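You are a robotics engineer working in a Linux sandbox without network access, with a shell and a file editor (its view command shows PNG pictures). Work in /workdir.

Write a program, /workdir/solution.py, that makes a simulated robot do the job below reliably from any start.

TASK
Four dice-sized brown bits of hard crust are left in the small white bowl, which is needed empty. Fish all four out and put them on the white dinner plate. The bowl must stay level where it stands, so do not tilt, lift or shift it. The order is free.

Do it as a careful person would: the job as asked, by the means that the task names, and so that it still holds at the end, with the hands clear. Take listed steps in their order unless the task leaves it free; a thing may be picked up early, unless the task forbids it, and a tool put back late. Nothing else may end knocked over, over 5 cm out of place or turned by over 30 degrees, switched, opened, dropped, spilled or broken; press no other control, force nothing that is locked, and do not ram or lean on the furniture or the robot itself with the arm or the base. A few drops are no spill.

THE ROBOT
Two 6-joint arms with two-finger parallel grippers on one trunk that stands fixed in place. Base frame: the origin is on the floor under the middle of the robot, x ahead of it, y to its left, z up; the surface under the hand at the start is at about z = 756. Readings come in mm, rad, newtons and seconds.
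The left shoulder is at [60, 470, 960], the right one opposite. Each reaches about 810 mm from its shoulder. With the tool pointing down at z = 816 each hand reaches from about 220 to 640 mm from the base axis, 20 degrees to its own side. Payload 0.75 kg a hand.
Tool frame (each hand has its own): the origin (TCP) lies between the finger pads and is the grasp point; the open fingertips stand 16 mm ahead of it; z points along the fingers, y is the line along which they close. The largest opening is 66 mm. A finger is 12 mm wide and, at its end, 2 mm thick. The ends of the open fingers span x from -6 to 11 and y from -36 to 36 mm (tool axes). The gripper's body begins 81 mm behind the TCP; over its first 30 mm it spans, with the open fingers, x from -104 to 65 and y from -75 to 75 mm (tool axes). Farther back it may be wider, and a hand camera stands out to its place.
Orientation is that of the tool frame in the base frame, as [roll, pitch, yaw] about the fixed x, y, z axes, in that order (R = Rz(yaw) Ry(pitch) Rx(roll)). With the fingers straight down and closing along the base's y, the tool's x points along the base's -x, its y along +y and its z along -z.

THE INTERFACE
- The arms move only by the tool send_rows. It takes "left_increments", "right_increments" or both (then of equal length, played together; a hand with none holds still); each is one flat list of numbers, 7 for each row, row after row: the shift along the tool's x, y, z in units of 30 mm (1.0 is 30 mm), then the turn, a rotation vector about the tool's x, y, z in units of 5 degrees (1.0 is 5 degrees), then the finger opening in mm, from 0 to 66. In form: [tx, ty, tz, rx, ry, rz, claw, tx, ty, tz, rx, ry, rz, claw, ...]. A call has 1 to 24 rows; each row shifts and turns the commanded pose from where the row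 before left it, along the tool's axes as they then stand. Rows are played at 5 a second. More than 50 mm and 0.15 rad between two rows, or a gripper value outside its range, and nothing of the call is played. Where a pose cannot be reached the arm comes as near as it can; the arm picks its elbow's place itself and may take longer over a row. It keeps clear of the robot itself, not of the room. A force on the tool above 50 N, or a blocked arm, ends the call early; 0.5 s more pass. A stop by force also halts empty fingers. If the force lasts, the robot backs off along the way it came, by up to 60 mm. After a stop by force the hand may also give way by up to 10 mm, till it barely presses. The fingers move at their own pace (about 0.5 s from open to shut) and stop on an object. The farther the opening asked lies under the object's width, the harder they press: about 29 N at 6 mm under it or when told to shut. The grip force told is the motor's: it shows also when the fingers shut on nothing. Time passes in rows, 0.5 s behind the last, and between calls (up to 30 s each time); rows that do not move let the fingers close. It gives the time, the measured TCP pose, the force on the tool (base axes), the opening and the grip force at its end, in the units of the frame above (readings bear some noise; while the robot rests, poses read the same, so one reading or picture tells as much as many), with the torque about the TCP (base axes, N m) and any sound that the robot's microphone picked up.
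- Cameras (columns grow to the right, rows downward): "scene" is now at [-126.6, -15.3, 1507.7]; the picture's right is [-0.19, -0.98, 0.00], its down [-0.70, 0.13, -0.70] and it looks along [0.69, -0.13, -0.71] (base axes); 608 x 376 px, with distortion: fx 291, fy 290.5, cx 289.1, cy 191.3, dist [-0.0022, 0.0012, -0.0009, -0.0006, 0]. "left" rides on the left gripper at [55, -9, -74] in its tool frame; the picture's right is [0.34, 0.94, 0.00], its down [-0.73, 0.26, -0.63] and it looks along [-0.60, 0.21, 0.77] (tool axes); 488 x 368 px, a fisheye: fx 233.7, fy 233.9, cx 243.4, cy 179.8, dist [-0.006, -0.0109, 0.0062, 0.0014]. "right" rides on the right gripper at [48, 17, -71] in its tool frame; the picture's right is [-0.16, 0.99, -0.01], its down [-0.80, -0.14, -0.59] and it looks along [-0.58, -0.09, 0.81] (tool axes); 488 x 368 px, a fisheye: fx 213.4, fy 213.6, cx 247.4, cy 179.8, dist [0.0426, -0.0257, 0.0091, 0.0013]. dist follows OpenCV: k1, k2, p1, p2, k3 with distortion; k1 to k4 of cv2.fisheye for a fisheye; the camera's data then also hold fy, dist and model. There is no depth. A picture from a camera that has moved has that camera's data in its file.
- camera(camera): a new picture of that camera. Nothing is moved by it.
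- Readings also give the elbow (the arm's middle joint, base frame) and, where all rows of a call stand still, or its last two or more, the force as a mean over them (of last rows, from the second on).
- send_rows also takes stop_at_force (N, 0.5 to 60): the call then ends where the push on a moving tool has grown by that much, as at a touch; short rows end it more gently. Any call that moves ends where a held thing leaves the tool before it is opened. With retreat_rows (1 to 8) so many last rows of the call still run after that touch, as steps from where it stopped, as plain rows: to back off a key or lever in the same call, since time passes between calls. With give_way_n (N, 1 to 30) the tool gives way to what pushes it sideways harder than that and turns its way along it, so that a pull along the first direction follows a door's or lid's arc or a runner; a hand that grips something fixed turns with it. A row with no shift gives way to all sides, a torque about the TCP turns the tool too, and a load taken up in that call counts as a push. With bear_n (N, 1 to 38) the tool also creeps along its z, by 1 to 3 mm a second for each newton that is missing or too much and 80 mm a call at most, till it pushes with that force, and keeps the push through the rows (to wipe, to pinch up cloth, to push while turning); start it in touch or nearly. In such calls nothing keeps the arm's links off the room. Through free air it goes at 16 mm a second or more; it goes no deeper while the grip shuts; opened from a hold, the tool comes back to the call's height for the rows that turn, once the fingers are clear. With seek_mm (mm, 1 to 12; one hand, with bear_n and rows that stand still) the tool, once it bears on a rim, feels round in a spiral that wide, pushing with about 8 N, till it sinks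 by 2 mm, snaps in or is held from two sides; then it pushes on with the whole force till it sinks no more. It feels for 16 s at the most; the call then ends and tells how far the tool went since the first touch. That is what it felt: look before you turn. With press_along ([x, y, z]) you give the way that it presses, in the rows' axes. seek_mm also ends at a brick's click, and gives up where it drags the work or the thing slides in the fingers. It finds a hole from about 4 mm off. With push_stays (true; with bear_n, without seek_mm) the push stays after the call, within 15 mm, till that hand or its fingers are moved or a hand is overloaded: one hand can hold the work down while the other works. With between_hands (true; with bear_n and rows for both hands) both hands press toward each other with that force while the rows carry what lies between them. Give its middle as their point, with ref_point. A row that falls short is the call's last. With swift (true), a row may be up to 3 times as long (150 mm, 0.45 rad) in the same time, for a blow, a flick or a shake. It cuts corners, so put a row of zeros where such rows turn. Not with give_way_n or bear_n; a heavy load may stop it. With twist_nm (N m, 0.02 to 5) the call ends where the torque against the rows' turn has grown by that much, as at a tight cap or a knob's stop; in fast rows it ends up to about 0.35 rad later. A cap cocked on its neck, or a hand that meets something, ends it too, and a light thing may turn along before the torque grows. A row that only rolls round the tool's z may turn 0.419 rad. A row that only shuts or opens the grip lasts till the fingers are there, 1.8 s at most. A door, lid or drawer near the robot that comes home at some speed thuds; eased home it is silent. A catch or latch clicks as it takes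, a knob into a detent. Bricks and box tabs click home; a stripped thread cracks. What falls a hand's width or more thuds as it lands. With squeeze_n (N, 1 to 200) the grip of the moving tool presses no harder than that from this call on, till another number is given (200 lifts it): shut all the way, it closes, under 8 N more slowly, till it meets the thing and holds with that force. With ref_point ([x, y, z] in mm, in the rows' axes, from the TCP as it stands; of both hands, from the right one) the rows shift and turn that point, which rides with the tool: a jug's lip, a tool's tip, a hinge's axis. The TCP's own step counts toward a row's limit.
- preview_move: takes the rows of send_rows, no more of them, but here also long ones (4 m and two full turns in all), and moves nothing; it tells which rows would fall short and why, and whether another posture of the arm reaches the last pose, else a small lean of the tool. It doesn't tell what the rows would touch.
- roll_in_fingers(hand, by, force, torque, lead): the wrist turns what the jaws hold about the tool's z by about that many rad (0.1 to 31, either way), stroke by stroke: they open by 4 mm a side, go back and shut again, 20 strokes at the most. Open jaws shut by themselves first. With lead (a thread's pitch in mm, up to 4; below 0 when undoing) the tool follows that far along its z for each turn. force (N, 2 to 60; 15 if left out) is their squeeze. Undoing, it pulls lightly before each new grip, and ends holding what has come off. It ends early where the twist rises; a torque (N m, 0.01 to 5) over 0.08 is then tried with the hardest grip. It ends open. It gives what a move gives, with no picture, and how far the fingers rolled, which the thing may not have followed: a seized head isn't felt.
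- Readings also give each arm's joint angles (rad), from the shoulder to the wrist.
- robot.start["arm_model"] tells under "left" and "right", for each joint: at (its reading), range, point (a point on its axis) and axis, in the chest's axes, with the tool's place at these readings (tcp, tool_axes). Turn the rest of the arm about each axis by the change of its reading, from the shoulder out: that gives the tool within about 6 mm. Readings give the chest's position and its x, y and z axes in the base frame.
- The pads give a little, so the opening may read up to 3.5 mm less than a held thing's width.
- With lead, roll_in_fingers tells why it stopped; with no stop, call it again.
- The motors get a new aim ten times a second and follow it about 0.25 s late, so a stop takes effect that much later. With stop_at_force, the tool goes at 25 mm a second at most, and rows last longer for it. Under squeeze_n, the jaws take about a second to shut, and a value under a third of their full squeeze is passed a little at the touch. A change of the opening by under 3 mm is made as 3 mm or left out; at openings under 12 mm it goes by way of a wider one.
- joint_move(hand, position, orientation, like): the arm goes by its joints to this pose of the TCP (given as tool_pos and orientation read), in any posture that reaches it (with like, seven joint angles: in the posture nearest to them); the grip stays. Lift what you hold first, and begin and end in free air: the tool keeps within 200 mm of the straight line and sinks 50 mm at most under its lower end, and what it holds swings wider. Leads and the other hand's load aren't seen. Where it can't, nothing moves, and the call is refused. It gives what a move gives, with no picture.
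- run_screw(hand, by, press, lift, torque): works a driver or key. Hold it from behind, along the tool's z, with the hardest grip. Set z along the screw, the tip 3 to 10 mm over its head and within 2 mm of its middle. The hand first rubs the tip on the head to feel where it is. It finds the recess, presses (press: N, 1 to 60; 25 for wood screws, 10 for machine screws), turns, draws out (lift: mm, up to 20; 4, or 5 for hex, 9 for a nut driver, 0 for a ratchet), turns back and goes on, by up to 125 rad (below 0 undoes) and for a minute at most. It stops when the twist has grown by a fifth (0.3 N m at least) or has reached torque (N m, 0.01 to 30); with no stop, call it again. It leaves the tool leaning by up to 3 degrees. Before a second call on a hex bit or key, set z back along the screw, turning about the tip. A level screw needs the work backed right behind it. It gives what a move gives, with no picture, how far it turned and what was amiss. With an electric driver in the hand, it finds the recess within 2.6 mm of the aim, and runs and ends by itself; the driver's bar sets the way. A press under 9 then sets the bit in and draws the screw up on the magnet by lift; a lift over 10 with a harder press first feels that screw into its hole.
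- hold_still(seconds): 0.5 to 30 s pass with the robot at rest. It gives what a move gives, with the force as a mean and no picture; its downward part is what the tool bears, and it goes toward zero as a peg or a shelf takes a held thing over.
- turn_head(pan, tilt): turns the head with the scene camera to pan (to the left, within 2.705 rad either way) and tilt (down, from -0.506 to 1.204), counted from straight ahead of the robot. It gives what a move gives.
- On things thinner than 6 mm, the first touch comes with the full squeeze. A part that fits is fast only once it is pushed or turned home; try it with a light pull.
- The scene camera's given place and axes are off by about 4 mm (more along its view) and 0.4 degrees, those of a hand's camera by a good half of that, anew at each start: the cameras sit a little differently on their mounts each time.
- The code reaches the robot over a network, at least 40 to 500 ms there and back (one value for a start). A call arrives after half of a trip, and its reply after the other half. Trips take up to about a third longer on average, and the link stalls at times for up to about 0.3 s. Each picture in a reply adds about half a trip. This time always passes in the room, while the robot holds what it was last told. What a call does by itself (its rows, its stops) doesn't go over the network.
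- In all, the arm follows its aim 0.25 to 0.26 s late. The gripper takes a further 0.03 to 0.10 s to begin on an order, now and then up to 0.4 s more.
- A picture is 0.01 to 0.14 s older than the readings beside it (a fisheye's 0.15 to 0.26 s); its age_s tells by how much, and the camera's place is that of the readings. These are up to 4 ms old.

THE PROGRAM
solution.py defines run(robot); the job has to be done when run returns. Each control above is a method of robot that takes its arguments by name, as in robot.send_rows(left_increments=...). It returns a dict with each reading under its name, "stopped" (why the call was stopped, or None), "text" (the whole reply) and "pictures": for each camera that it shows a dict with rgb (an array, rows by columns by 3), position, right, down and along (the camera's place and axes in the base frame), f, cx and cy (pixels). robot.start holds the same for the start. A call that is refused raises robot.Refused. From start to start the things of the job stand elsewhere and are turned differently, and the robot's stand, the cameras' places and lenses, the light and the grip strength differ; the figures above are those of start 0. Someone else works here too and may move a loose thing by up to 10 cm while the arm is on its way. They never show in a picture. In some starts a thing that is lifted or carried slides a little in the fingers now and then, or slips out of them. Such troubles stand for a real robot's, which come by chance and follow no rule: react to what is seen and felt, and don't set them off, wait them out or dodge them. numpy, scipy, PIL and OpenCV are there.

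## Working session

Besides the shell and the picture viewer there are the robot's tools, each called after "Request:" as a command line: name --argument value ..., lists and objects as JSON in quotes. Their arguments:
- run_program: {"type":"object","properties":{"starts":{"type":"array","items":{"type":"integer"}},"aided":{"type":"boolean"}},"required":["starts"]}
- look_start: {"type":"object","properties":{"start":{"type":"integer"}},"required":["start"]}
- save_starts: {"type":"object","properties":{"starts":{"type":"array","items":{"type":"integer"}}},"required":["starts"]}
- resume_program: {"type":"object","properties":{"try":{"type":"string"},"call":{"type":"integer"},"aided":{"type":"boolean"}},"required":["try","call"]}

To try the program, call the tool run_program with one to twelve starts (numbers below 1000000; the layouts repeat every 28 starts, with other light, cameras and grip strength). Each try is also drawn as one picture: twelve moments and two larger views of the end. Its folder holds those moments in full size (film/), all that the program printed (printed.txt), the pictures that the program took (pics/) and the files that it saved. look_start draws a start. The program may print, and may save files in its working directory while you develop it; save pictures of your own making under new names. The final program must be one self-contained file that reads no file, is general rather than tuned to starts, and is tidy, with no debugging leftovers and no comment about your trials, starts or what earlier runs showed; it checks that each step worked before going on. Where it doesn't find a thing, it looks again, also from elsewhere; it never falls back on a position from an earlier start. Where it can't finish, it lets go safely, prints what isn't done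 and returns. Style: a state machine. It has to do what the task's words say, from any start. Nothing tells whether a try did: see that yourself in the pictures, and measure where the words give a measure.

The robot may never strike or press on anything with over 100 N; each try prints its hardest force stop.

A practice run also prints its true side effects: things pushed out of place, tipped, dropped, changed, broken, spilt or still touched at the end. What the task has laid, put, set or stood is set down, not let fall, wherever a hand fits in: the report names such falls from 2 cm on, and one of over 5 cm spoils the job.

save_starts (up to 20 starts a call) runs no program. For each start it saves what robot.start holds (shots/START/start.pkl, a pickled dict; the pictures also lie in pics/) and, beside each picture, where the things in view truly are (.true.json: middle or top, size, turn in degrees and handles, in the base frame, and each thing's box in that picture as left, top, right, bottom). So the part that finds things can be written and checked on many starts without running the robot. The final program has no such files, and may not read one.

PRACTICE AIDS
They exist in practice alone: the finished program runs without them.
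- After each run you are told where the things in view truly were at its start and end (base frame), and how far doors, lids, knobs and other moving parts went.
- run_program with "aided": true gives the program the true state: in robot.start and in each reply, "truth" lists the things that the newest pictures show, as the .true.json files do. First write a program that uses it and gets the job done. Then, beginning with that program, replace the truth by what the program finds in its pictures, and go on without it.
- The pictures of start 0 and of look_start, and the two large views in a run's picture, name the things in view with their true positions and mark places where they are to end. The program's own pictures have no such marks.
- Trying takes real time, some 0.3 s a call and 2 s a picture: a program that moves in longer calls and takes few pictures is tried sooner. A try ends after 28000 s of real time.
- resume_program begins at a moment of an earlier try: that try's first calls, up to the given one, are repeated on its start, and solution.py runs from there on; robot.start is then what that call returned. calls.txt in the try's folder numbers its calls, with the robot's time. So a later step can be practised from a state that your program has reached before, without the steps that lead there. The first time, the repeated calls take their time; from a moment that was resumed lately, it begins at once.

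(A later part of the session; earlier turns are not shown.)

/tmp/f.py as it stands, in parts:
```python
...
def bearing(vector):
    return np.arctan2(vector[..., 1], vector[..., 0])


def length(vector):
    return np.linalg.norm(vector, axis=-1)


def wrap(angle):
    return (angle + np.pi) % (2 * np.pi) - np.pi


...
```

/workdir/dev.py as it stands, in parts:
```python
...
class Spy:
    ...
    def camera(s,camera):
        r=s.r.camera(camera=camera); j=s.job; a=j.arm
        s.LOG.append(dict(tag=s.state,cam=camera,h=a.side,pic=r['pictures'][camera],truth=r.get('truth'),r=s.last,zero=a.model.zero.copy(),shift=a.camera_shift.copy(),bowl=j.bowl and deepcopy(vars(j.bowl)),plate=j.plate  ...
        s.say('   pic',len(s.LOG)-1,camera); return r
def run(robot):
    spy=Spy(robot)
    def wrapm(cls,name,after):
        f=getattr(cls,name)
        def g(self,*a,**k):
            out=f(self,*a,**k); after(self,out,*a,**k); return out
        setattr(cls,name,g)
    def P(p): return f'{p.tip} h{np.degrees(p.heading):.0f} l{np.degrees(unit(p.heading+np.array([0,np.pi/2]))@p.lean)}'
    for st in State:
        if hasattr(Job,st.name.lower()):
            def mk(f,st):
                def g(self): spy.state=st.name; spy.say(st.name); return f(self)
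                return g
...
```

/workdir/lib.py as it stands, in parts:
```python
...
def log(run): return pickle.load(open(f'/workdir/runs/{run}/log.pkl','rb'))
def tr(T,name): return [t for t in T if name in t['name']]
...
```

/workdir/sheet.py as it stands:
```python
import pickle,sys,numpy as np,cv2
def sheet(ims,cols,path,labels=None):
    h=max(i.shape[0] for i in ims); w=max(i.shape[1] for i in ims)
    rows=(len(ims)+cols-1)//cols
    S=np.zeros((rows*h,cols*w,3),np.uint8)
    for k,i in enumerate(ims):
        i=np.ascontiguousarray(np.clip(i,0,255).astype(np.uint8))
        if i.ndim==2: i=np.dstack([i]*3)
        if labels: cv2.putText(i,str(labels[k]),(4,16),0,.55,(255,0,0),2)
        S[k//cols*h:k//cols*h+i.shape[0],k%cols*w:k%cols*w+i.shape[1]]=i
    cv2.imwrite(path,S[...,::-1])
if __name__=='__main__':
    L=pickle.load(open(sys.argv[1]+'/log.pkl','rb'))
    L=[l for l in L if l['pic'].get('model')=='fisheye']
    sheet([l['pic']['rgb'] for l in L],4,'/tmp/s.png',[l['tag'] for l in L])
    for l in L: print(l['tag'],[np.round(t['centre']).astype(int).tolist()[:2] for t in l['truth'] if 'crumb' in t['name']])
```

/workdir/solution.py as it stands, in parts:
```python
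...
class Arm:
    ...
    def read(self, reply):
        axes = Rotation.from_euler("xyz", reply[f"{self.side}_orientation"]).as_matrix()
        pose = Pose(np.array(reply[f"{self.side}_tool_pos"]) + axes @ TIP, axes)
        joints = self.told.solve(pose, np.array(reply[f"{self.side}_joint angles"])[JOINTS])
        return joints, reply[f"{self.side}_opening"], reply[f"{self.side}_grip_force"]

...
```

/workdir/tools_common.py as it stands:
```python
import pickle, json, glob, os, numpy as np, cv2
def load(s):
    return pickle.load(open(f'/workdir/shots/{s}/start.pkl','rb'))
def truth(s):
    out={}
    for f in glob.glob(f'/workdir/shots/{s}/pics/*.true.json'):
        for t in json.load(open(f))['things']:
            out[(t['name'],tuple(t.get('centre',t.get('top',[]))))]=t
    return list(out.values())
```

View /tmp/s.png

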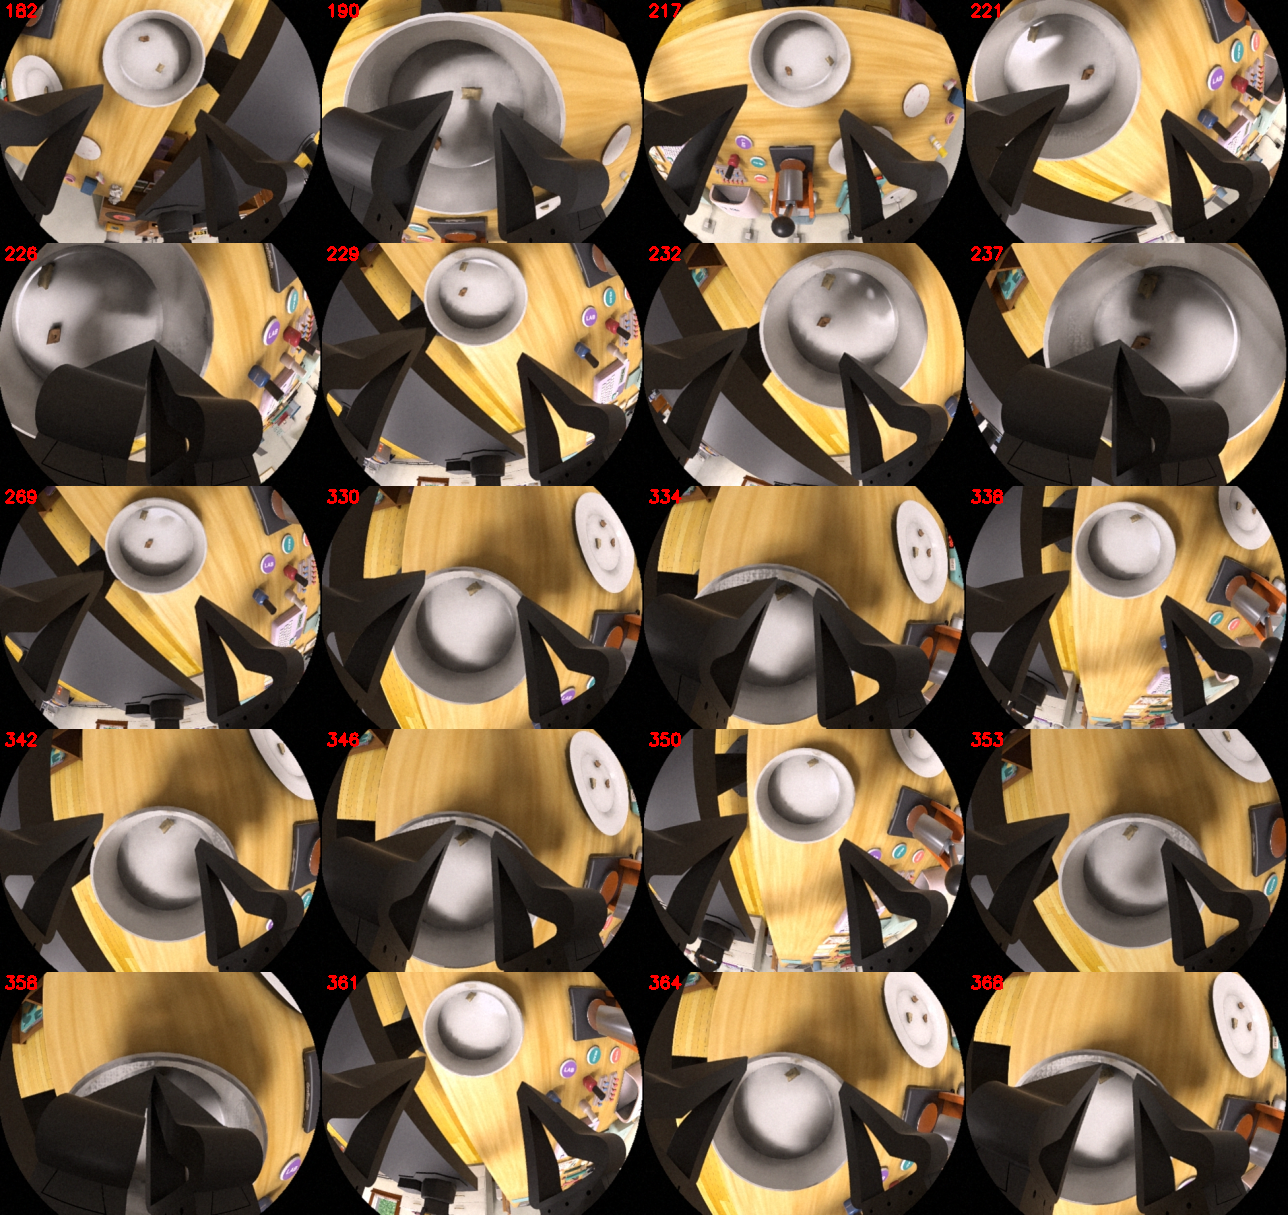

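```bash
cd /workdir && cat drop.py; cat src/b_geometry.py src/c_vision.py
```

```text
_carry=Job.carry; _n=[0]; _rng=np.random.default_rng()
def carry(s):
    if _n[0]>=DROPS or not s.bowl.holds(s.plan.bit.xy): return _carry(s)
    a=s.arm; d=unit(bearing(s.plate.xy-s.bowl.xy)+ANGLES[_n[0]]); _n[0]+=1
    xy=s.bowl.xy+d*(s.bowl.radius+GAPS[_n[0]-1])
    a.move(a.model.upright(xy,s.low,a.pose.heading),110,ceiling=s.ceiling)
    a.grip(26); a.grip(SIDE_PINCH)
    return State.RECOVER
Job.carry=carry


# ---------------------------------------------------------------- geometry

def unit(angle):
    return np.stack([np.cos(angle), np.sin(angle)], -1)


def bearing(vector):
    return np.arctan2(vector[..., 1], vector[..., 0])


def length(vector):
    return np.linalg.norm(vector, axis=-1)


def wrap(angle):
    return (angle + np.pi) % (2 * np.pi) - np.pi


def at_height(xy, z):
    xy = np.asarray(xy, float)
    return np.concatenate([xy, np.broadcast_to(z, xy.shape[:-1])[..., None]], -1)


def meet_level(eye, rays, z):
    return eye[:2] + rays[:, :2] * (z - eye[2]) / rays[:, 2:]


def grid(centre, half, step):
    axis = np.arange(-half, half + step / 2, step)
    return np.stack(np.meshgrid(axis, axis), -1) + centre


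def disc(centre, radius, step):
    points = grid(centre, step * (radius // step), step).reshape(-1, 2)
    return points[length(points - centre) <= radius]


def turn(vector):
    return Rotation.from_rotvec(vector).as_matrix()


def turn_vector(matrix):
    return Rotation.from_matrix(matrix).as_rotvec()


def leaning(lean):
    """The turn that tips the upright toward lean, by the angle that is its length."""
    return turn(np.cross([0, 0, 1], at_height(lean, 0)))


def pointing_down(heading, lean=(0.0, 0.0)):
    """Tool axes with the hand camera looking along heading and the wrist leant toward lean."""
    return leaning(lean) @ turn(np.multiply.outer(heading, [0, 0, 1])) @ np.diag([-1.0, 1.0, -1.0])


@dataclass
class Pose:
    """Where the middle of the fingertips is, and the tool's axes; or a whole stack of both."""
    tip: np.ndarray
    axes: np.ndarray

    def __getitem__(self, index):
        return Pose(self.tip[index], self.axes[index])

    @property
    def xy(self):
        return self.tip[..., :2]

    @property
    def z(self):
        return self.tip[..., 2]

    @property
    def lean(self):
        up = -self.axes[:, 2]
        return unit(bearing(up)) * np.arctan2(length(up[:2]), up[2])

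    @property
    def heading(self):
        return bearing(-leaning(-self.lean) @ self.axes[:, 0])

    def place(self, points):
        return self.tip[..., None, :] + points @ np.swapaxes(self.axes, -1, -2)

    def at(self, z):
        return Pose(at_height(self.xy, z), self.axes)

    def angle_to(self, other):
        return np.arccos(np.clip(((self.axes * other.axes).sum((-1, -2)) - 1) / 2, -1, 1))

    def toward(self, other, part):
        return Pose(self.tip + part * (other.tip - self.tip),
                    self.axes @ turn(part * turn_vector(self.axes.T @ other.axes)))


def finger_corners(opening, heights):
    """Corners of the fingers' sections in tool axes, by finger and height; the outer two come last."""
    back, front, thick = (np.interp(heights, FINGER[:, 0], column) for column in FINGER.T[1:])
    one = np.stack([np.stack([x, opening / 2 + y, -heights], -1)
                    for y in (0 * thick, thick) for x in (back, front)], 1)
    return np.array([one * [1, -1, 1], one])


def fingertips(opening):
    return finger_corners(opening, np.zeros(1)).reshape(-1, 3)


def finger_edges(opening):
    return finger_corners(opening, np.r_[0:36:12, 36:72:5, 75.0])[:, :, 2:].reshape(-1, 3)


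@cache
def palm_edges():
    half = np.concatenate([np.linspace(a, b, int(length(b - a) / 12) + 1, endpoint=False)
                           for a, b in zip(PALM, PALM[1:])])
    return np.concatenate([half, half * [1, -1, 1]])


# ---------------------------------------------------------------- vision

class View:
    """One picture with its camera model."""

    def __init__(self, picture):
        rgb = np.asarray(picture["rgb"], np.float32)
        self.position = np.array(picture["position"], float)
        axes = np.array([picture["right"], picture["down"], picture["along"]], float).T
        self.axes = Rotation.from_matrix(axes).as_matrix()
        self.focal = np.array([picture["f"], picture.get("fy", picture["f"])], float)
        self.middle = np.array([picture["cx"], picture["cy"]], float)
        self.dist = np.array(picture.get("dist", np.zeros(5)), float)
        self.fisheye = picture.get("model") == "fisheye"
        self.colour = np.log(cv2.GaussianBlur(rgb, (0, 0), 0.7) + 8)
        self.grey = self.colour.mean(2)
        self.pale = self.colour @ PALE
        self.light = rgb.max(2)
        self.hidden = np.float32(cv2.blur(self.light, (5, 5)) < 10)

    def project(self, points):
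        x, y, z = np.moveaxis((points - self.position) @ self.axes, -1, 0)
        k = self.dist
        if self.fisheye:
            off = np.hypot(x, y) + 1e-9
            angle = np.arctan2(off, z)
            scale = angle * np.polyval([k[3], k[2], k[1], k[0], 1], angle ** 2) / off
            flat = [x * scale, y * scale]
        else:
            z = np.maximum(z, np.hypot(x, y) / 3 + 1e-9)
            x, y = x / z, y / z
            r2 = x * x + y * y
            scale = np.polyval([k[4], k[1], k[0], 1], r2)
            flat = [x * scale + 2 * k[2] * x * y + k[3] * (r2 + 2 * x * x),
                    y * scale + 2 * k[3] * x * y + k[2] * (r2 + 2 * y * y)]
        return np.stack(flat, -1) * self.focal + self.middle

    def pixel_size(self, point):
        return length(point - self.position) / self.focal[0]

    def shows(self, pixels):
        return sample(self.hidden, pixels, 1.0) < 0.5


def sample(image, pixels, outside=None):
    mode = {"mode": "nearest"} if outside is None else {"mode": "constant", "cval": outside}
    return ndimage.map_coordinates(image, [pixels[..., 1], pixels[..., 0]], order=1, **mode)


def round_kernel(size):
    return cv2.getStructuringElement(cv2.MORPH_ELLIPSE, (int(size) | 1,) * 2)


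def finger_mask(view, pose, opening):
    mask = np.zeros(view.light.shape, np.uint8)
    for sections in view.project(pose.place(finger_corners(opening, np.linspace(0, 90, 15)))):
        for pair in zip(sections, sections[1:]):
            cv2.fillConvexPoly(mask, cv2.convexHull(np.int32(np.concatenate(pair) * 16)), 1, shift=4)
    return np.float32(mask)


def finger_evidence(view, pose, opening, shifts):
    """How well the outline of the fingertips lies on dark-to-light edges, for each shift in pixels."""
    mask = cv2.GaussianBlur(finger_mask(view, pose, opening), (0, 0), 1.2)
    points = np.argwhere(np.abs(mask - 0.5) < 0.18)[:, ::-1]
    points = points[length(points[:, None] - view.project(pose.place(fingertips(opening)))).min(1) < 16]
    inward = unit(bearing(np.stack([sample(slope, points) for slope in np.gradient(mask)[::-1]], -1)))
    inner, outer = (sample(view.grey, shifts[:, None] + points + gap * inward) for gap in (1.7, -0.7))
    return np.tanh((outer - inner) / 0.5).mean(1)


@dataclass
class Dish:
    """A round white dish; side is the height of its outside, if that shows, as a part of the radius."""
    xy: np.ndarray | None
    radius: float
    rim: float
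    floor: float
    side: float = 0.0
    quality: float = 0.0

    def holds(self, xy):
        return length(xy - self.xy) < self.radius

    def hides(self, xy, eye):
        """Whether the dish stands between an eye and these places on the table."""
        parts = np.linspace(0, (self.rim + LIP - self.floor) / (eye[2] - self.floor), 6)
        return np.any([self.holds(xy + part * (eye[:2] - xy)) for part in parts], axis=0)

    def clearance(self, points, inside):
        """How far points are from the wall, for a hand that reaches inside or beside it."""
        out, over = length(points[..., :2] - self.xy), points[..., 2] - self.rim - LIP
        beside = np.where(inside, self.radius - WALL + 0.04 * np.minimum(over, 0) - out, out - self.radius)
        return np.where(over > 0, np.hypot(np.maximum(beside, 0), over), beside).min(-1)


ROUGH_BOWL = Dish(None, BOWL_RADIUS, TABLE + BOWL_SHAPE * BOWL_RADIUS, TABLE + BASE, BOWL_SHAPE)
ROUGH_PLATE = Dish(None, PLATE_RADIUS, TABLE + PLATE_HEIGHT, TABLE + BASE)


def outline(view, dish, xy, radius, count):
    """Directions, scales and heights of the dish's outline: its rim, or its foot where its side shows."""
    out = unit(np.linspace(0, 2 * np.pi, count, endpoint=False))
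    beyond = (view.position[:2] - xy) @ out.T - radius
    drop = dish.side * radius
    foot = beyond * drop > 0.03 * radius * (view.position[2] - dish.rim)
    return out, np.where(foot, 0.97, 1.0), np.where(foot, dish.rim - drop, dish.rim)


def outline_score(view, dish, centres, radius):
    out, scale, z = outline(view, dish, centres, radius, 32)
    inner, outer = (view.project(at_height(centres[:, None] + out * (radius * scale + gap)[..., None], z))
                    for gap in (-8, 8))
    seen = view.shows(inner) & view.shows(outer)
    white, light = sample(view.pale, inner), sample(view.light, inner)
    edge = white - sample(view.pale, outer) - 0.5 * np.abs(white - np.median(white, axis=1, keepdims=True))
    counts = seen & (light > 0.4 * np.median(view.light[view.light > DARK]))
    return (np.clip(edge / 0.12, -0.3, 1) * counts).sum(1) / np.maximum(seen.sum(1), 14)


def rim_edges(view, dish, reach):
    """Where white ends, on spokes across the outline; also how many spokes are in view."""
    out, scale, z = outline(view, dish, dish.xy, dish.radius, 120)
    pixel = view.pixel_size(at_height(dish.xy, dish.rim))
    radii = dish.radius * scale[:, None] + np.arange(-reach - 3 * pixel, reach + 3 * pixel, pixel / 4)
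    pixels = view.project(at_height(dish.xy + out[:, None] * radii[..., None], z[:, None]))
    fall = -16 * ndimage.gaussian_filter1d(sample(view.pale, pixels), 4, axis=1, order=1, mode="nearest")
    best = np.arange(len(out)), np.argmax(fall, axis=1)
    seen = ndimage.minimum_filter1d(view.shows(pixels), 17, axis=1)[best]
    good = seen & (fall[best] > 0.06) & (sample(view.light, pixels[best[0], np.maximum(best[1] - 12, 0)]) > DARK)
    return (dish.xy + out * radii[best][:, None])[good], scale[good], seen.sum()


def fit_dish(view, dish, resize):
    pixel = view.pixel_size(at_height(dish.xy, dish.rim))
    for reach in (10, 6, 3):
        points, scale, seen = rim_edges(view, dish, reach)
        if len(points) < 16:
            return replace(dish, quality=0.0)
        fit = least_squares(lambda v: length(points - dish.xy - v[:2]) - (dish.radius + v[2:].sum()) * scale,
                            np.zeros(2 + resize), loss="cauchy", f_scale=max(pixel, reach / 4))
        quality = np.sum(np.abs(fit.fun) < 1.5 + pixel) / max(seen, 48)
        dish = replace(dish, xy=dish.xy + fit.x[:2], radius=dish.radius + fit.x[2:].sum(), quality=quality)
    return dish


def find_dish(view, dish, centres, spread=0.0):
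    """The best match for the dish round the given centres, its size free by the part spread; or None."""
    radii = np.unique(dish.radius * (1 + spread * np.array([-0.5, 0, 0.5])))
    scores = np.array([outline_score(view, dish, centres, radius) for radius in radii])
    score, size = scores.max(0), scores.argmax(0)
    found, merit = None, 0.0
    for _ in range(4):
        best = np.argmax(score)
        if score[best] < 0.25:
            break
        fit = fit_dish(view, replace(dish, xy=centres[best], radius=radii[size[best]]), spread > 0)
        if abs(fit.radius / dish.radius - 1) <= spread and fit.quality > 0.45 and fit.quality * score[best] > merit:
            found, merit = fit, fit.quality * score[best]
        score[length(centres - centres[best]) < dish.radius / 2] = 0
    return found


def has_moved(view, dish):
    points, _, seen = rim_edges(view, dish, 12)
    return seen > 12 and len(points) < 0.5 * seen


def rim_drift(first, last, dish, direction):
    """How far the dish went along a direction between two views; endless if too little of its rim shows."""
    before, after = (rim_edges(view, dish, 10)[0] - dish.xy for view in (first, last))
    old, new = np.nonzero(np.abs(bearing(before)[:, None] - bearing(after)) < 0.01)
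    facing, gain = unit(bearing(after[new])) @ direction, length(after[new]) - length(before[old])
    telling = np.abs(facing) > 0.5
    return np.median(gain[telling] / facing[telling]) if telling.sum() > 2 else np.inf


@dataclass
class Bit:
    """The points of a bit's footprint, and the plans that were tried on it."""
    points: np.ndarray
    attempts: list = field(default_factory=list)

    @cached_property
    def xy(self):
        return self.points.mean(0)

    @cached_property
    def direction(self):
        _, (first, second), angle = cv2.minAreaRect(np.float32(self.points))
        box = np.radians(angle + 90 * (second > first))
        spread = bearing(np.linalg.eigh(np.cov(self.points.T))[1][:, 1])
        return bearing(unit(2 * box) + unit(2 * spread)) / 2

    @cached_property
    def stubby(self):
        """From 0 for a slender bit to 1 for a short or broad one, whose ends give a better hold than its sides."""
        long, broad = np.sqrt(12 * np.linalg.eigvalsh(np.cov(self.points.T)))[::-1]
        tile = np.interp(broad, [8.8, 9.8], [0, 1]) * np.interp(long / broad, [1.58, 1.72], [1, 0])
        return max(tile, np.interp(long, [14.8, 15.8], [1, 0]))

    def between_fingers(self, frame):
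        """The middle and the width of the part that lies between fingers which close along frame[1]."""
        along, across = frame @ (self.points - self.xy).T
        across = across[np.abs(along) < 7]
        return self.xy + frame[1] * (across.max() + across.min()) / 2, np.ptp(across) + 1.2


def recognise(bits, earlier):
    """Hands on what was tried to the bits of a new picture, most of which lie where they lay."""
    moves = np.reshape([length(bit.xy - old.xy) for bit in bits for old in earlier], (len(bits), len(earlier)))
    for new, old in zip(*linear_sum_assignment(np.sqrt(moves))):
        bits[new].attempts = earlier[old].attempts
    return bits


def split_bits(mask, xy, step):
    """The patches of a mask; one that is too large for a single bit is cut across its length."""
    labels, count = ndimage.label(mask)
    bits = []
    for label in range(1, count + 1):
        patch = Bit(xy[labels == label])
        size = len(patch.points) * step ** 2 / BIT_AREA
        if 0.25 < size < BITS + 1:
            order = np.argsort(patch.points @ unit(patch.direction))
            bits += [Bit(part) for part in np.array_split(patch.points[order], max(int(size + 0.4), 1))]
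    return bits


def find_bits(view, image, centre, radius, floor):
    """Small patches that are low in the image; a footprint is what the outlines at two heights share."""
    step = 0.5
    xy = grid(centre, radius, step)
    low, high = (view.project(at_height(xy, floor + part * BIT_HEIGHT)) for part in (0.3, 0.7))
    level = np.maximum(sample(image, low), sample(image, high))
    seen = view.shows(low) & (length(xy - centre) < radius)
    smooth = np.float32(np.where(seen, ndimage.uniform_filter(level, 5), -9))
    depth = (cv2.morphologyEx(smooth, cv2.MORPH_CLOSE, round_kernel(24 / step)) - level) * seen
    peak = ndimage.maximum_filter(ndimage.uniform_filter(depth, 9), 17)
    mask = ndimage.binary_fill_holes((depth > 0.5 * peak) & (peak > 0.14))
    return split_bits(ndimage.binary_opening(mask, iterations=3), xy, step)


def bits_in(view, dish, floor):
    """Brown things on white china."""
    bits = find_bits(view, view.pale, dish.xy, dish.radius - 9, floor)
    return [bit for bit in bits if length(bit.xy - dish.xy) < dish.radius - 13]


def sharp_slopes(colour, bare):
    """The colours' slopes along x and y without those of soft shadows, measured by the wood's own spread."""
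    bare = bare[..., None, None]
    slopes = bare * np.stack([ndimage.gaussian_filter(colour, (1, 1, 0), by) for by in ((0, 1, 0), (1, 0, 0))], -1)
    slopes -= bare * ndimage.gaussian_filter(slopes, (3, 3, 0, 0))
    usual = np.concatenate(np.moveaxis(slopes[bare[..., 0, 0]], -1, 0))
    usual = usual[length(usual) <= np.percentile(length(usual), 85)]
    return np.linalg.inv(np.linalg.cholesky(np.cov(usual.T) + 1e-6 * np.eye(3))) @ slopes


def fit_box(slopes, middle):
    """The bit-sized rectangle near a cell of the slopes that has most edge under its sides, and how much."""
    spots, inner = disc(middle, 7, 1.2), grid(np.zeros(2), 12, 0.5).reshape(-1, 2)
    sizes = np.array([(long, broad) for long in (7, 8.5, 10, 11.5) for broad in (4.8, 6.2)])
    best, most = None, -1.0
    for angle in np.radians(np.arange(0, 180, 10)):
        frame, score = unit(angle + np.array([0, np.pi / 2])), 0.0
        for k in (0, 1):
            side = np.roll(np.c_[np.ones(6), np.linspace(-0.8, 0.8, 6)], k, 1)
            points = spots[:, None, None] + (np.r_[side, -side] * sizes[:, None]) @ frame
            score += np.log1p(sample(length(slopes @ frame[k]), points)).mean(2) / 2
        if score.max() > most:
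            spot, size = np.unravel_index(np.argmax(score), score.shape)
            best, most = spots[spot] + inner[(np.abs(inner) < sizes[size]).all(1)] @ frame, score.max()
    return best, np.expm1(most)


def bits_on_table(view, centre, radius, table, dishes):
    """Small brownish things with sharp edges and bare table round them."""
    xy = grid(centre, radius + 30, 1.0)
    pixels = view.project(at_height(xy, table + BIT_HEIGHT / 2))
    seen = view.shows(pixels) & ~np.any([dish.hides(xy, view.position) for dish in dishes], axis=0)
    if seen.sum() < 10 * BIT_AREA:
        return []
    colour = np.stack([sample(view.colour[..., k], pixels) for k in range(3)], -1)
    tint = colour - colour.mean(2, keepdims=True)
    wood = np.median(tint[seen & (tint @ PALE <= np.median(tint[seen] @ PALE))], axis=0)
    foreign = ~seen | (length(tint - wood) > 0.45 * length(wood))
    bulky = ndimage.binary_dilation(ndimage.binary_opening(foreign, round_kernel(19)), iterations=12, mask=foreign)
    bare = ~ndimage.binary_dilation(bulky | ~seen, round_kernel(9))
    if bare.sum() < 10 * BIT_AREA:
        return []
    slopes = sharp_slopes(colour, bare)
    steep = length(length(slopes))
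    busy = np.expm1(ndimage.gaussian_filter(np.log1p(steep), 6))
    bits = []
    for cell in zip(*np.nonzero((busy == ndimage.maximum_filter(busy, 19)) & (busy > 4.5))):
        off = length(xy - xy[cell])
        core, ring = off < 7, np.abs(off - 19) < 3
        if length(xy[cell] - centre) < radius and bare[core].all() and bare[ring].mean() > 0.5:
            points, edge = fit_box(slopes, np.array(cell[::-1]))
            brownish = np.median(length(tint[core] - wood)) < max(0.3, 0.75 * length(wood))
            if brownish and edge > max(7, 2.6 * np.median(steep[ring & bare])):
                bits.append(Bit(points + xy[0, 0]))
    return bits
```

```bash
cd /workdir && cat > pc.py <<'EOF'
import sys,glob,os
run=sys.argv[1]
P=sorted(int(os.path.basename(f)[:3]) for f in glob.glob(f'runs/{run}/pics/*.png') if not os.path.basename(f).startswith('000'))
C=[l.split() for l in open(f'runs/{run}/calls.txt') if 'camera' in l]
print(len(P),len(C))
for p,c in zip(P,C):
    if str(p) in sys.argv[2:]: print('pic',p,'call',c[0],c[1])
EOF
python pc.py 057_start56 217 325 330 334 338 346 368; cat src/*.py dev.py > solution.py
```

```text
111 111
pic 217 call 188 202.8
pic 325 call 289 308.6
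pic 330 call 293 318.6
pic 334 call 297 323.0
pic 338 call 301 328.9
pic 346 call 308 339.5
pic 368 call 329 369.1
```

```bash
cd /workdir && python - <<'EOF'
s=open('dev.py').read()
s=s.replace("""def run(robot):
    spy=Spy(robot)
""","""def run(robot):
    if 'scene' not in (robot.start.get('pictures') or {}):
        robot.start['pictures']=robot.camera(camera='scene')['pictures']
    spy=Spy(robot)
""")
open('dev.py','w').write(s)
EOF
cat src/*.py dev.py > solution.py
```

```text
(no output)
```

Request:
resume_program --try "057_start56" --call 288 --aided true

```text
start 56: the program ran to its end; ended at 509 s after 138 calls; force stops 0; side effects: none; picture: runs/058_start56/film.png
truly, at the start (base frame, mm): crumb of crust middle [342.0, -6.0, 764.0], turned -128.0 degrees; dinner plate middle [557.0, 164.0, 768.0], turned 92.0 degrees; crumb of crust middle [345.0, 18.0, 765.0], turned 178.0 degrees; crumb of crust middle [301.0, -8.0, 764.0], turned -178.0 degrees; crumb of crust middle [305.0, 31.0, 764.0], turned -99.0 degrees; small bowl middle [323.0, 13.0, 787.0], turned 81.0 degrees; nail polish cap middle [476.0, -203.0, 813.0], turned -133.0 degrees; glue stick cap middle [552.0, 453.0, 833.0], turned -90.0 degrees; blank coaster middle [413.0, 299.0, 759.0], turned 113.0 degrees; badge press lever middle [571.0, -17.0, 873.0], turned to -0.0 degrees (shut 0.0, open 21.0); nail polish bottle middle [476.0, -203.0, 779.0], turned -133.0 degrees; glue stick middle [552.0, 453.0, 794.0], turned -90.0 degrees; eraser middle [353.0, 422.0, 767.0], turned -60.0 degrees; badge blank middle [520.0, -137.0, 761.0], turned -16.0 degrees; gold bangle middle [633.0, 353.0, 761.0], turned -90.0 degrees; gel polish cap middle [585.0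, -186.0, 813.0], turned -80.0 degrees
truly, at the end (base frame, mm): crumb of crust middle [580.0, 167.0, 766.0], turned -60.0 degrees; dinner plate middle [557.0, 164.0, 768.0], turned 92.0 degrees; crumb of crust middle [530.0, 153.0, 766.0], turned -85.0 degrees; crumb of crust middle [557.0, 202.0, 766.0], turned -142.0 degrees; crumb of crust middle [554.0, 195.0, 771.0], turned 5.0 degrees; small bowl middle [326.0, 20.0, 787.0], turned 82.0 degrees; badge press lever middle [571.0, -17.0, 873.0], turned to -0.0 degrees (shut 0.0, open 21.0); heat press start button middle [702.0, 179.0, 773.0], slid to -0.0 (shut 0.0, open 2.0); badge press middle [614.0, -17.0, 826.0], turned -90.0 degrees; blank coaster middle [413.0, 299.0, 759.0], turned 113.0 degrees; gold bangle middle [633.0, 353.0, 761.0], turned -90.0 degrees; silver ring middle [730.0, 32.0, 760.0], turned -92.0 degrees; heat press platen middle [806.0, 224.0, 815.0], turned to -0.0 degrees (shut 0.0, open 80.0); glue stick cap middle [552.0, 453.0, 833.0], turned -90.0 degrees; heat press middle [804.0, 224.0, 786.0], turned -90.0 degrees; glue stick middle [552.0, 453.0, 794.0], turned -90.0 degrees
truly, parts that move: badge press lever turns from 0 (shut) to 21 (open) degrees: -0 at the start, -0 to -0 on the way, -0 at the end; heat press start button slides from 0 (shut) to 2 (open) mm: -0 at the start, -0 to -0 on the way, -0 at the end; heat press platen turns from 0 (shut) to 80 (open) degrees: -0 at the start, -0 to -0 on the way, -0 at the end; desk top drawer slides from 0 (shut) to 447 (open) mm: 0 at the start, 0 to 0 on the way, 0 at the end; label maker z key slides from 0 (shut) to 2 (open) mm: -0 at the start, -0 to -0 on the way, -0 at the end; label maker x key slides from 0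 (shut) to 2 (open) mm: -0 at the start, -0 to -0 on the way, -0 at the end; label maker c key slides from 0 (shut) to 2 (open) mm: -0 at the start, -0 to -0 on the way, -0 at the end
Not done: 3 of the 4 bits were last seen on the plate, 0 in the bowl.
LOCA1 APPR3 GRAS1 SET_1 SEAR7 bowl 8
```

```bash
cd /workdir && grep -v "^ *[0-9.]* *\(creep\|lift_off\|dish\|pic\)" runs/058_start56/trace.txt | cut -c1-170 | head -75
```

```text
 308.5 LOCATE
 308.5 SURVEY
 311.0    move [ 290.1 -349.8 1045. ] h23 l[0. 0.] err [-0.1 -0.6  0.2] F [-9.9, -6.1, -10.2] o 66.0
 312.3       grip [325.3  16.8 929.6] [-12.3, 20.7, -4.7] ([332, 65, 763], -145.0, 137, 17) [[323.0, 13.0]] o 0.0 24.7
 313.9    move [ 325.3   16.8 1030. ] h21 l[1.8 3.2] err [-0.6 -0.9 -1. ] F [-13.4, 23.0, -11.3] o 0.0
 317.9    move [ 332.3   18.3 1030. ] h-59 l[-3.5 -0. ] err [-0.4 -1.4 -1.1] F [-12.8, 22.3, -10.9] o 0.0
 319.4       grip [ 331.7   17.1 1030.2] [-14.0, 24.1, -12.0] ([332, 65, 763], -145.0, 137, 17) [[323.0, 13.0]] o 66.0 0.1
 322.0    move [307.8  14.5 856.4] h-59 l[-3.1 -0.3] err [-0.6  0.7  1.9] F [2.2, -0.8, 5.4] o 66.0
 324.1    move [307.8  14.5 934.4] h-59 l[-3.1 -0.3] err [-0.3  1.7  0.6] F [0.0, -0.3, -8.0] o 66.0
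 324.1    calib True [ 1.   0.3 -0.6 -2.6  0.7  0. ] [-3.4 -0.7  5.7] [322.8  13.1] R 73.3 rim 814.0 err -1.00
 324.1 CHECK_BOWL
 326.1    move [325.3   8.8 933.3] h-61 l[0. 0.] err [ 0.1 -0.7 -1. ] F [-0.4, 1.7, 2.7] o 66.0
 326.1    bits [327.1  65. ]:128
 326.1    plan [327.1  65. ] [327.9  67.8 765.5] h-91 l[22.9 -2.9] o27 a49 room 1.6 head 87 $22.3
 326.1 APPROACH
 330.2    move [327.9  67.8 902.4] h-91 l[22.9 -2.9] err [-0.3 -1.1  0.8] F [-0.9, 2.8, 3.0] o 66.0
 331.6    move [327.9  67.8 836. ] h-91 l[22.9 -2.9] err [ 0.  -0.7  0.8] F [1.5, -3.3, 5.1] o 66.0
 331.6    bits [332.3  66.7]:137
 331.6    plan [332.3  66.7] [332.7  69.8 765. ] h-96 l[25.8  0. ] o24 a42 room 1.1 head 81 $29.2
 331.6    plan [332.3  66.7] [332.4  70.5 764.8] h-141 l[20.1 14.3] o0 a3 room 1.6 head 101 $37.7
 331.6 APPROACH
 336.4    move [332.4  70.5 836. ] h-141 l[20.1 14.3] err [ 0.7 -0.1  1. ] F [9.2, -16.8, -4.3] o 66.0
 336.4    bits [333.9  66. ]:130
 336.4    plan [333.9  66. ] [334.5  70.  764.8] h-151 l[20.1 14.3] o0 a14 room 1.4 head 101 $35.7
 336.4 ALIGN
 338.4       grip [333.2  70.6 836.8] [3.9, -7.4, -5.5] ([332, 65, 763], -145.0, 137, 17) [[323.0, 13.0]] o 0.0 25.7
 339.4    move [334.5  70.  826. ] h-151 l[20.1 14.3] err [-0.1 -0.2  0.5] F [12.3, -21.3, -4.2] o 0.0
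 340.9    move [334.5  70.  790.8] h-151 l[20.1 14.3] err [-0.2  0.1  0.5] F [2.5, -2.9, 4.3] o 0.0
 340.9    bits
 340.9 RECOVER
 342.6    move [334.3  70.1 836. ] h-151 l[20.1 14.2] err [-0.6  1.3 -2.2] F [-0.1, 0.1, -7.9] o 0.0
 342.6 CHECK_BOWL
 344.9    move [320.8  10.6 933.3] h-151 l[0. 0.] err [ 0.2  0.5 -0.3] F [2.6, -6.4, -5.8] o 66.0
 344.9    bits [327.7  65.5]:107
 344.9    plan [327.7  65.5] [328.3  68.6 765.6] h-101 l[25.8  2.9] o24 a34 room 2.1 head 84 $24.3
 344.9 APPROACH
 349.0    move [328.3  68.6 903. ] h-101 l[25.8  2.9] err [ 0.2 -2.2  0.5] F [0.9, 1.6, 2.7] o 66.0
 350.4    move [328.3  68.6 836. ] h-101 l[25.8  2.9] err [-0.3 -0.2  0.2] F [1.1, -4.0, 4.2] o 66.0
 350.4    bits [332.7  67. ]:137
 350.4    plan [332.7  67. ] [333.1  70.1 765. ] h-96 l[25.8  0. ] o23 a41 room 1.2 head 80 $28.8
 350.4 ALIGN
 352.5       grip [327.6  69.  833.3] [2.9, -6.2, 4.5] ([332, 65, 763], -145.0, 137, 17) [[323.0, 13.0]] o 23.2 0.0
 353.3    move [333.1  70.1 826. ] h-96 l[25.8  0. ] err [-0.8 -1.   0.6] F [1.2, -3.9, 4.3] o 23.2
 354.9    move [333.1  70.1 791. ] h-96 l[25.8  0. ] err [-1.  -0.9  0.9] F [1.5, -4.6, 4.4] o 23.2
 354.9    bits [332.2  68.1]:144
 354.9 DESCEND
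 356.4    move [332.6  71.2 778. ] h-96 l[25.8  0. ] err [-0.5  0.   1. ] F [1.4, -4.3, 4.8] o 23.2
 357.2       g [331.9  72.4 776.4] [-10.2, 16.8, 3.9] ([334, 69, 763], -146.0, 137, 17) [[325.0, 18.0]] o 23.2 0.1
 357.9       g [333.2  70.5 775.2] [-3.2, 4.7, 4.5] ([334, 69, 763], -146.0, 137, 17) [[325.0, 18.0]] o 23.2 0.1
 358.8       g [333.4  70.1 774.2] [-3.0, 2.8, 3.3] ([334, 69, 763], -146.0, 137, 17) [[325.0, 18.0]] o 23.2 0.0
 359.6       g [332.4  71.5 772.3] [-6.7, 9.1, 3.8] ([334, 69, 763], -146.0, 137, 17) [[325.0, 18.0]] o 23.2 0.1
 360.4       g [332.5  72.  769.9] [-9.7, 16.3, 3.8] ([335, 70, 763], -146.0, 137, 17) [[326.0, 19.0]] o 23.2 0.2
 361.2       g [332.7  71.9 768.1] [-5.0, 9.4, 5.1] ([335, 70, 763], -146.0, 137, 17) [[326.0, 19.0]] o 23.2 0.1
 361.9       g [332.4  72.  766.8] [-7.3, 11.6, 4.2] ([335, 70, 763], -146.0, 137, 17) [[326.0, 19.0]] o 23.2 0.2
 362.7       g [333.2  71.2 765.5] [-0.7, -0.9, 4.3] ([335, 70, 763], -146.0, 137, 17) [[326.0, 19.0]] o 23.2 0.0
 363.5       g [333.1  71.7 764.1] [-1.2, 1.2, 4.4] ([335, 70, 763], -146.0, 137, 17) [[326.0, 19.0]] o 23.2 0.1
 364.3       g [333.1  72.4 763.4] [-7.6, 11.9, 5.7] ([335, 71, 763], -146.0, 137, 17) [[326.0, 19.0]] o 23.2 0.0
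 365.1       g [333.   72.6 763.3] [-7.3, 10.9, 7.4] ([335, 71, 763], -146.0, 137, 17) [[326.0, 20.0]] o 23.2 0.1
 365.8       g [333.6  72.3 763.2] [5.1, -11.7, 9.5] ([335, 71, 763], -146.0, 137, 17) [[326.0, 20.0]] o 23.0 0.0
 365.8    felt -1.8
 365.8    bits [332.3  68.1]:148
 366.6       g [333.2  72.7 763.4] [0.2, -1.7, -3.2] ([335, 71, 763], -146.0, 137, 17) [[326.0, 20.0]] o 23.2 0.1
 367.4       g [333.2  72.7 763.5] [1.4, -4.1, -5.1] ([335, 71, 763], -146.0, 137, 17) [[326.0, 20.0]] o 23.2 0.0
 368.2       g [332.9  73.  763.7] [-3.0, 3.4, -6.4] ([335, 71, 763], -146.0, 137, 17) [[326.0, 20.0]] o 23.2 0.1
 369.0       g [333.1  72.3 764.8] [9.2, -17.2, -7.2] ([335, 71, 763], -146.0, 137, 17) [[326.0, 20.0]] o 23.2 0.0
 369.7       g [333.   70.9 764.7] [-6.6, 12.5, -0.3] ([335, 71, 763], -146.0, 137, 17) [[326.0, 20.0]] o 23.2 0.1
 370.7       grip [332.7  70.7 764.6] [-3.9, 4.5, 0.9] ([335, 71, 763], -146.0, 137, 17) [[326.0, 20.0]] o 19.2 0.1
 371.5       g [333.2  70.9 764.1] [-0.1, 0.6, 3.6] ([335, 71, 763], -146.0, 137, 17) [[326.0, 20.0]] o 19.2 0.1
 372.3       g [333.2  71.1 763.4] [-0.6, 1.9, 5.5] ([335, 71, 763], -146.0, 136, 17) [[326.0, 20.0]] o 19.2 0.0
 372.3 GRASP
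 373.3       grip [333.2  71.7 763.4] [-6.3, 12.4, 5.2] ([335, 72, 763], -147.0, 129, 17) [[326.0, 20.0]] o 17.0 2.3
 373.3 LIFT
 374.0       g [333.2  71.6 763.5] [6.5, -12.9, -4.6] ([335, 72, 763], -147.0, 129, 17) [[326.0, 20.0]] o 17.0 3.3
 374.8       g [333.2  71.2 763.5] [12.6, -21.8, -5.9] ([335, 71, 763], -147.0, 129, 17) [[326.0, 20.0]] o 17.0 2.3
 375.6       g [333.2  71.2 763.5] [3.5, -4.6, -8.3] ([335, 71, 763], -147.0, 129, 17) [[326.0, 20.0]] o 17.0 2.2
```

```bash
cd /workdir && cat t_wall.py; python - <<'EOF'
from lib import *
D=log('058_start56')
for t in D['log'][5]['truth']:
    if 'crumb' in t['name'] or 'bowl' in t['name']: print(t)
EOF
ls runs | wc -l; ls runs/*/log.pkl | wc -l; du -sh runs; nproc; free -g | head -2
```

```text
from lib import *
import os
R=[]
for run in sorted(os.listdir('runs')):
    if run[:3]<'023' or not os.path.exists(f'runs/{run}/log.pkl'): continue
    D=log(run); L=D['log']; o=[]
    for i,l in enumerate(L):
        if l['tag'] in('APPROACH','CHECK_BOWL'):
            v=view_of(D,i); b=Dish(**l['bowl']); out=length(v.position[:2]-b.xy)-b.radius
            if out<8: continue
            fs=[find_dish(v,replace(b,wall=w),disc(b.xy,40,6.),.13) for w in(.8,0)]
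            q=[f.quality if f else 0 for f in fs]; R.append([out,*q,*[f.radius-b.radius if f else np.nan for f in fs]])
R=np.array(R)
for a,b in((8,15),(15,25),(25,35),(35,50),(50,200)):
    m=(R[:,0]>=a)&(R[:,0]<b)
    if m.any(): print(a,b,m.sum(),(R[m,1:3].mean(0)*100),R[m,1:3].min(0)*100,np.nanmean(R[m,3:],0),np.nanstd(R[m,3:],0))
{'name': 'crumb of crust', 'centre': [580.0, 167.0, 766.0], 'size': [17.0, 11.0, 8.0], 'yaw': -60.0, 'tilt': 0, 'foot_top_z': [762.0, 770.0]}
{'name': 'crumb of crust', 'centre': [530.0, 153.0, 766.0], 'size': [19.0, 11.0, 8.0], 'yaw': -85.0, 'tilt': 0, 'foot_top_z': [762.0, 770.0]}
{'name': 'crumb of crust', 'centre': [554.0, 199.0, 766.0], 'size': [21.0, 12.0, 8.0], 'yaw': -136.0, 'tilt': 0, 'foot_top_z': [762.0, 770.0]}
{'name': 'crumb of crust', 'centre': [332.0, 65.0, 763.0], 'size': [17.0, 12.0, 8.0], 'yaw': -145.0, 'tilt': 137, 'foot_top_z': [755.0, 770.0]}
{'name': 'small bowl', 'centre': [323.0, 13.0, 787.0], 'size': [144.0, 137.0, 62.0], 'yaw': 82.0, 'tilt': 0, 'foot_top_z': [756.0, 818.0]}
124
98
4.3G	runs
2
               total        used        free      shared  buff/cache   available
Mem:               3           0           3           0           0           3
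```

```bash
cd /workdir && cat > t_size.py <<'EOF'
from lib import *
import os
out=[]
for run in sorted(os.listdir('runs')):
    if run[:3]<'030' or not os.path.exists(f'runs/{run}/log.pkl'): continue
    D=log(run); L=[l for l in D['log'] if l['truth']]
    B=[tr(l['truth'],'small bowl') for l in L]; B=[b[0] for b in B if b]
    if not B: continue
    far=(0,)
    for l in L:
        b=tr(l['truth'],'small bowl')
        if not b or l['tag']!='CHECK_BOWL': continue
        b=b[0]
        for c in tr(l['truth'],'crumb'):
            d=np.subtract(c['centre'],b['centre'])[:2]; r=length(d)
            if r<70 and r>far[0]: far=(round(r),round((np.degrees(bearing(d))-b['yaw'])%36),c['tilt'],round(np.degrees(abs(wrap(2*(np.radians(c['yaw'])-bearing(d)))/2))),c['size'])
    print(run,B[0]['size'],'%.3f'%(B[0]['size'][1]/B[0]['size'][0]),'R %.1f'%L[-1]['bowl']['radius'],'top-rim %.0f'%(B[0]['foot_top_z'][1]-L[-1]['bowl']['rim']),'floor-foot %.1f'%(L[-1]['bowl']['floor']-B[0]['foot_top_z'][0]),far if far[0]>43 else '')
EOF
python t_size.py | tail -48
```

```text
030_start27 [146.0, 139.0, 63.0] 0.952 R 74.1 top-rim 6 floor-foot 5.5 
031_start27 [146.0, 139.0, 63.0] 0.952 R 74.3 top-rim 6 floor-foot 5.4 
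032_start23 [148.0, 141.0, 64.0] 0.953 R 75.5 top-rim 3 floor-foot 5.2 
032_start24 [144.0, 137.0, 62.0] 0.951 R 73.7 top-rim 6 floor-foot 3.0 
033_start1 [134.0, 128.0, 58.0] 0.955 R 68.6 top-rim 4 floor-foot 3.9 
033_start28 [144.0, 137.0, 62.0] 0.951 R 73.0 top-rim 3 floor-foot 4.4 
033_start30 [131.0, 125.0, 57.0] 0.954 R 66.9 top-rim 4 floor-foot 2.4 (48, 33, 153, 56, [18.0, 12.0, 9.0])
033_start31 [139.0, 132.0, 60.0] 0.950 R 70.2 top-rim 3 floor-foot 6.0 
033_start32 [148.0, 141.0, 64.0] 0.953 R 76.4 top-rim 3 floor-foot 6.0 
035_start1 [134.0, 128.0, 58.0] 0.955 R 68.6 top-rim 4 floor-foot 5.2 
036_start1 [134.0, 128.0, 58.0] 0.955 R 68.7 top-rim 5 floor-foot 4.5 
037_start1 [134.0, 128.0, 58.0] 0.955 R 68.6 top-rim 4 floor-foot 6.2 
038_start1 [134.0, 128.0, 58.0] 0.955 R 68.5 top-rim 4 floor-foot 3.7 (63, 20, 5, 64, [17.0, 11.0, 8.0])
038_start29 [134.0, 128.0, 58.0] 0.955 R 68.5 top-rim 5 floor-foot 4.1 
039_start1 [134.0, 128.0, 58.0] 0.955 R 68.6 top-rim 4 floor-foot 4.7 
041_start1 [134.0, 128.0, 58.0] 0.955 R 68.6 top-rim 4 floor-foot 3.8 (44, 5, 0, 28, [17.0, 11.0, 8.0])
042_start33 [137.0, 130.0, 59.0] 0.949 R 68.8 top-rim 0 floor-foot 7.0 
042_start34 [139.0, 132.0, 60.0] 0.950 R 71.1 top-rim 6 floor-foot 2.7 
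042_start35 [133.0, 126.0, 57.0] 0.947 R 67.9 top-rim 5 floor-foot 4.0 
042_start36 [136.0, 130.0, 59.0] 0.956 R 68.9 top-rim 4 floor-foot 4.3 
042_start37 [134.0, 127.0, 58.0] 0.948 R 68.5 top-rim 4 floor-foot 3.4 
042_start38 [137.0, 130.0, 59.0] 0.949 R 69.1 top-rim 5 floor-foot 3.5 
042_start39 [136.0, 129.0, 59.0] 0.949 R 69.8 top-rim 7 floor-foot 2.9 
043_start29 [134.0, 128.0, 58.0] 0.955 R 68.4 top-rim 3 floor-foot 3.3 
043_start33 [137.0, 130.0, 59.0] 0.949 R 69.0 top-rim 1 floor-foot 7.1 
043_start38 [137.0, 130.0, 59.0] 0.949 R 69.0 top-rim 5 floor-foot 5.1 
044_start29 [134.0, 128.0, 58.0] 0.955 R 68.6 top-rim 4 floor-foot 3.2 
044_start33 [137.0, 130.0, 59.0] 0.949 R 68.8 top-rim 0 floor-foot 7.3 
045_start29 [134.0, 128.0, 58.0] 0.955 R 68.5 top-rim 4 floor-foot 3.7 
051_start40 [141.0, 134.0, 61.0] 0.950 R 71.7 top-rim 3 floor-foot 3.4 
051_start41 [149.0, 141.0, 64.0] 0.946 R 75.5 top-rim 7 floor-foot 2.6 
051_start42 [136.0, 129.0, 58.0] 0.949 R 68.7 top-rim 3 floor-foot 5.0 
051_start43 [130.0, 123.0, 56.0] 0.946 R 65.5 top-rim 2 floor-foot 6.0 
051_start44 [135.0, 128.0, 58.0] 0.948 R 68.7 top-rim 3 floor-foot 5.6 
051_start45 [137.0, 130.0, 59.0] 0.949 R 69.7 top-rim 3 floor-foot 5.3 
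051_start46 [137.0, 131.0, 59.0] 0.956 R 70.3 top-rim 4 floor-foot 3.5 
051_start47 [137.0, 131.0, 59.0] 0.956 R 69.9 top-rim 5 floor-foot 5.0 
052_start44 [135.0, 128.0, 58.0] 0.948 R 68.7 top-rim 4 floor-foot 3.8 
054_start48 [131.0, 125.0, 57.0] 0.954 R 66.9 top-rim 6 floor-foot 3.2 
058_start56 [144.0, 137.0, 62.0] 0.951 R 73.3 top-rim 4 floor-foot 5.9 (53, 34, 137, 45, [17.0, 12.0, 8.0])
```

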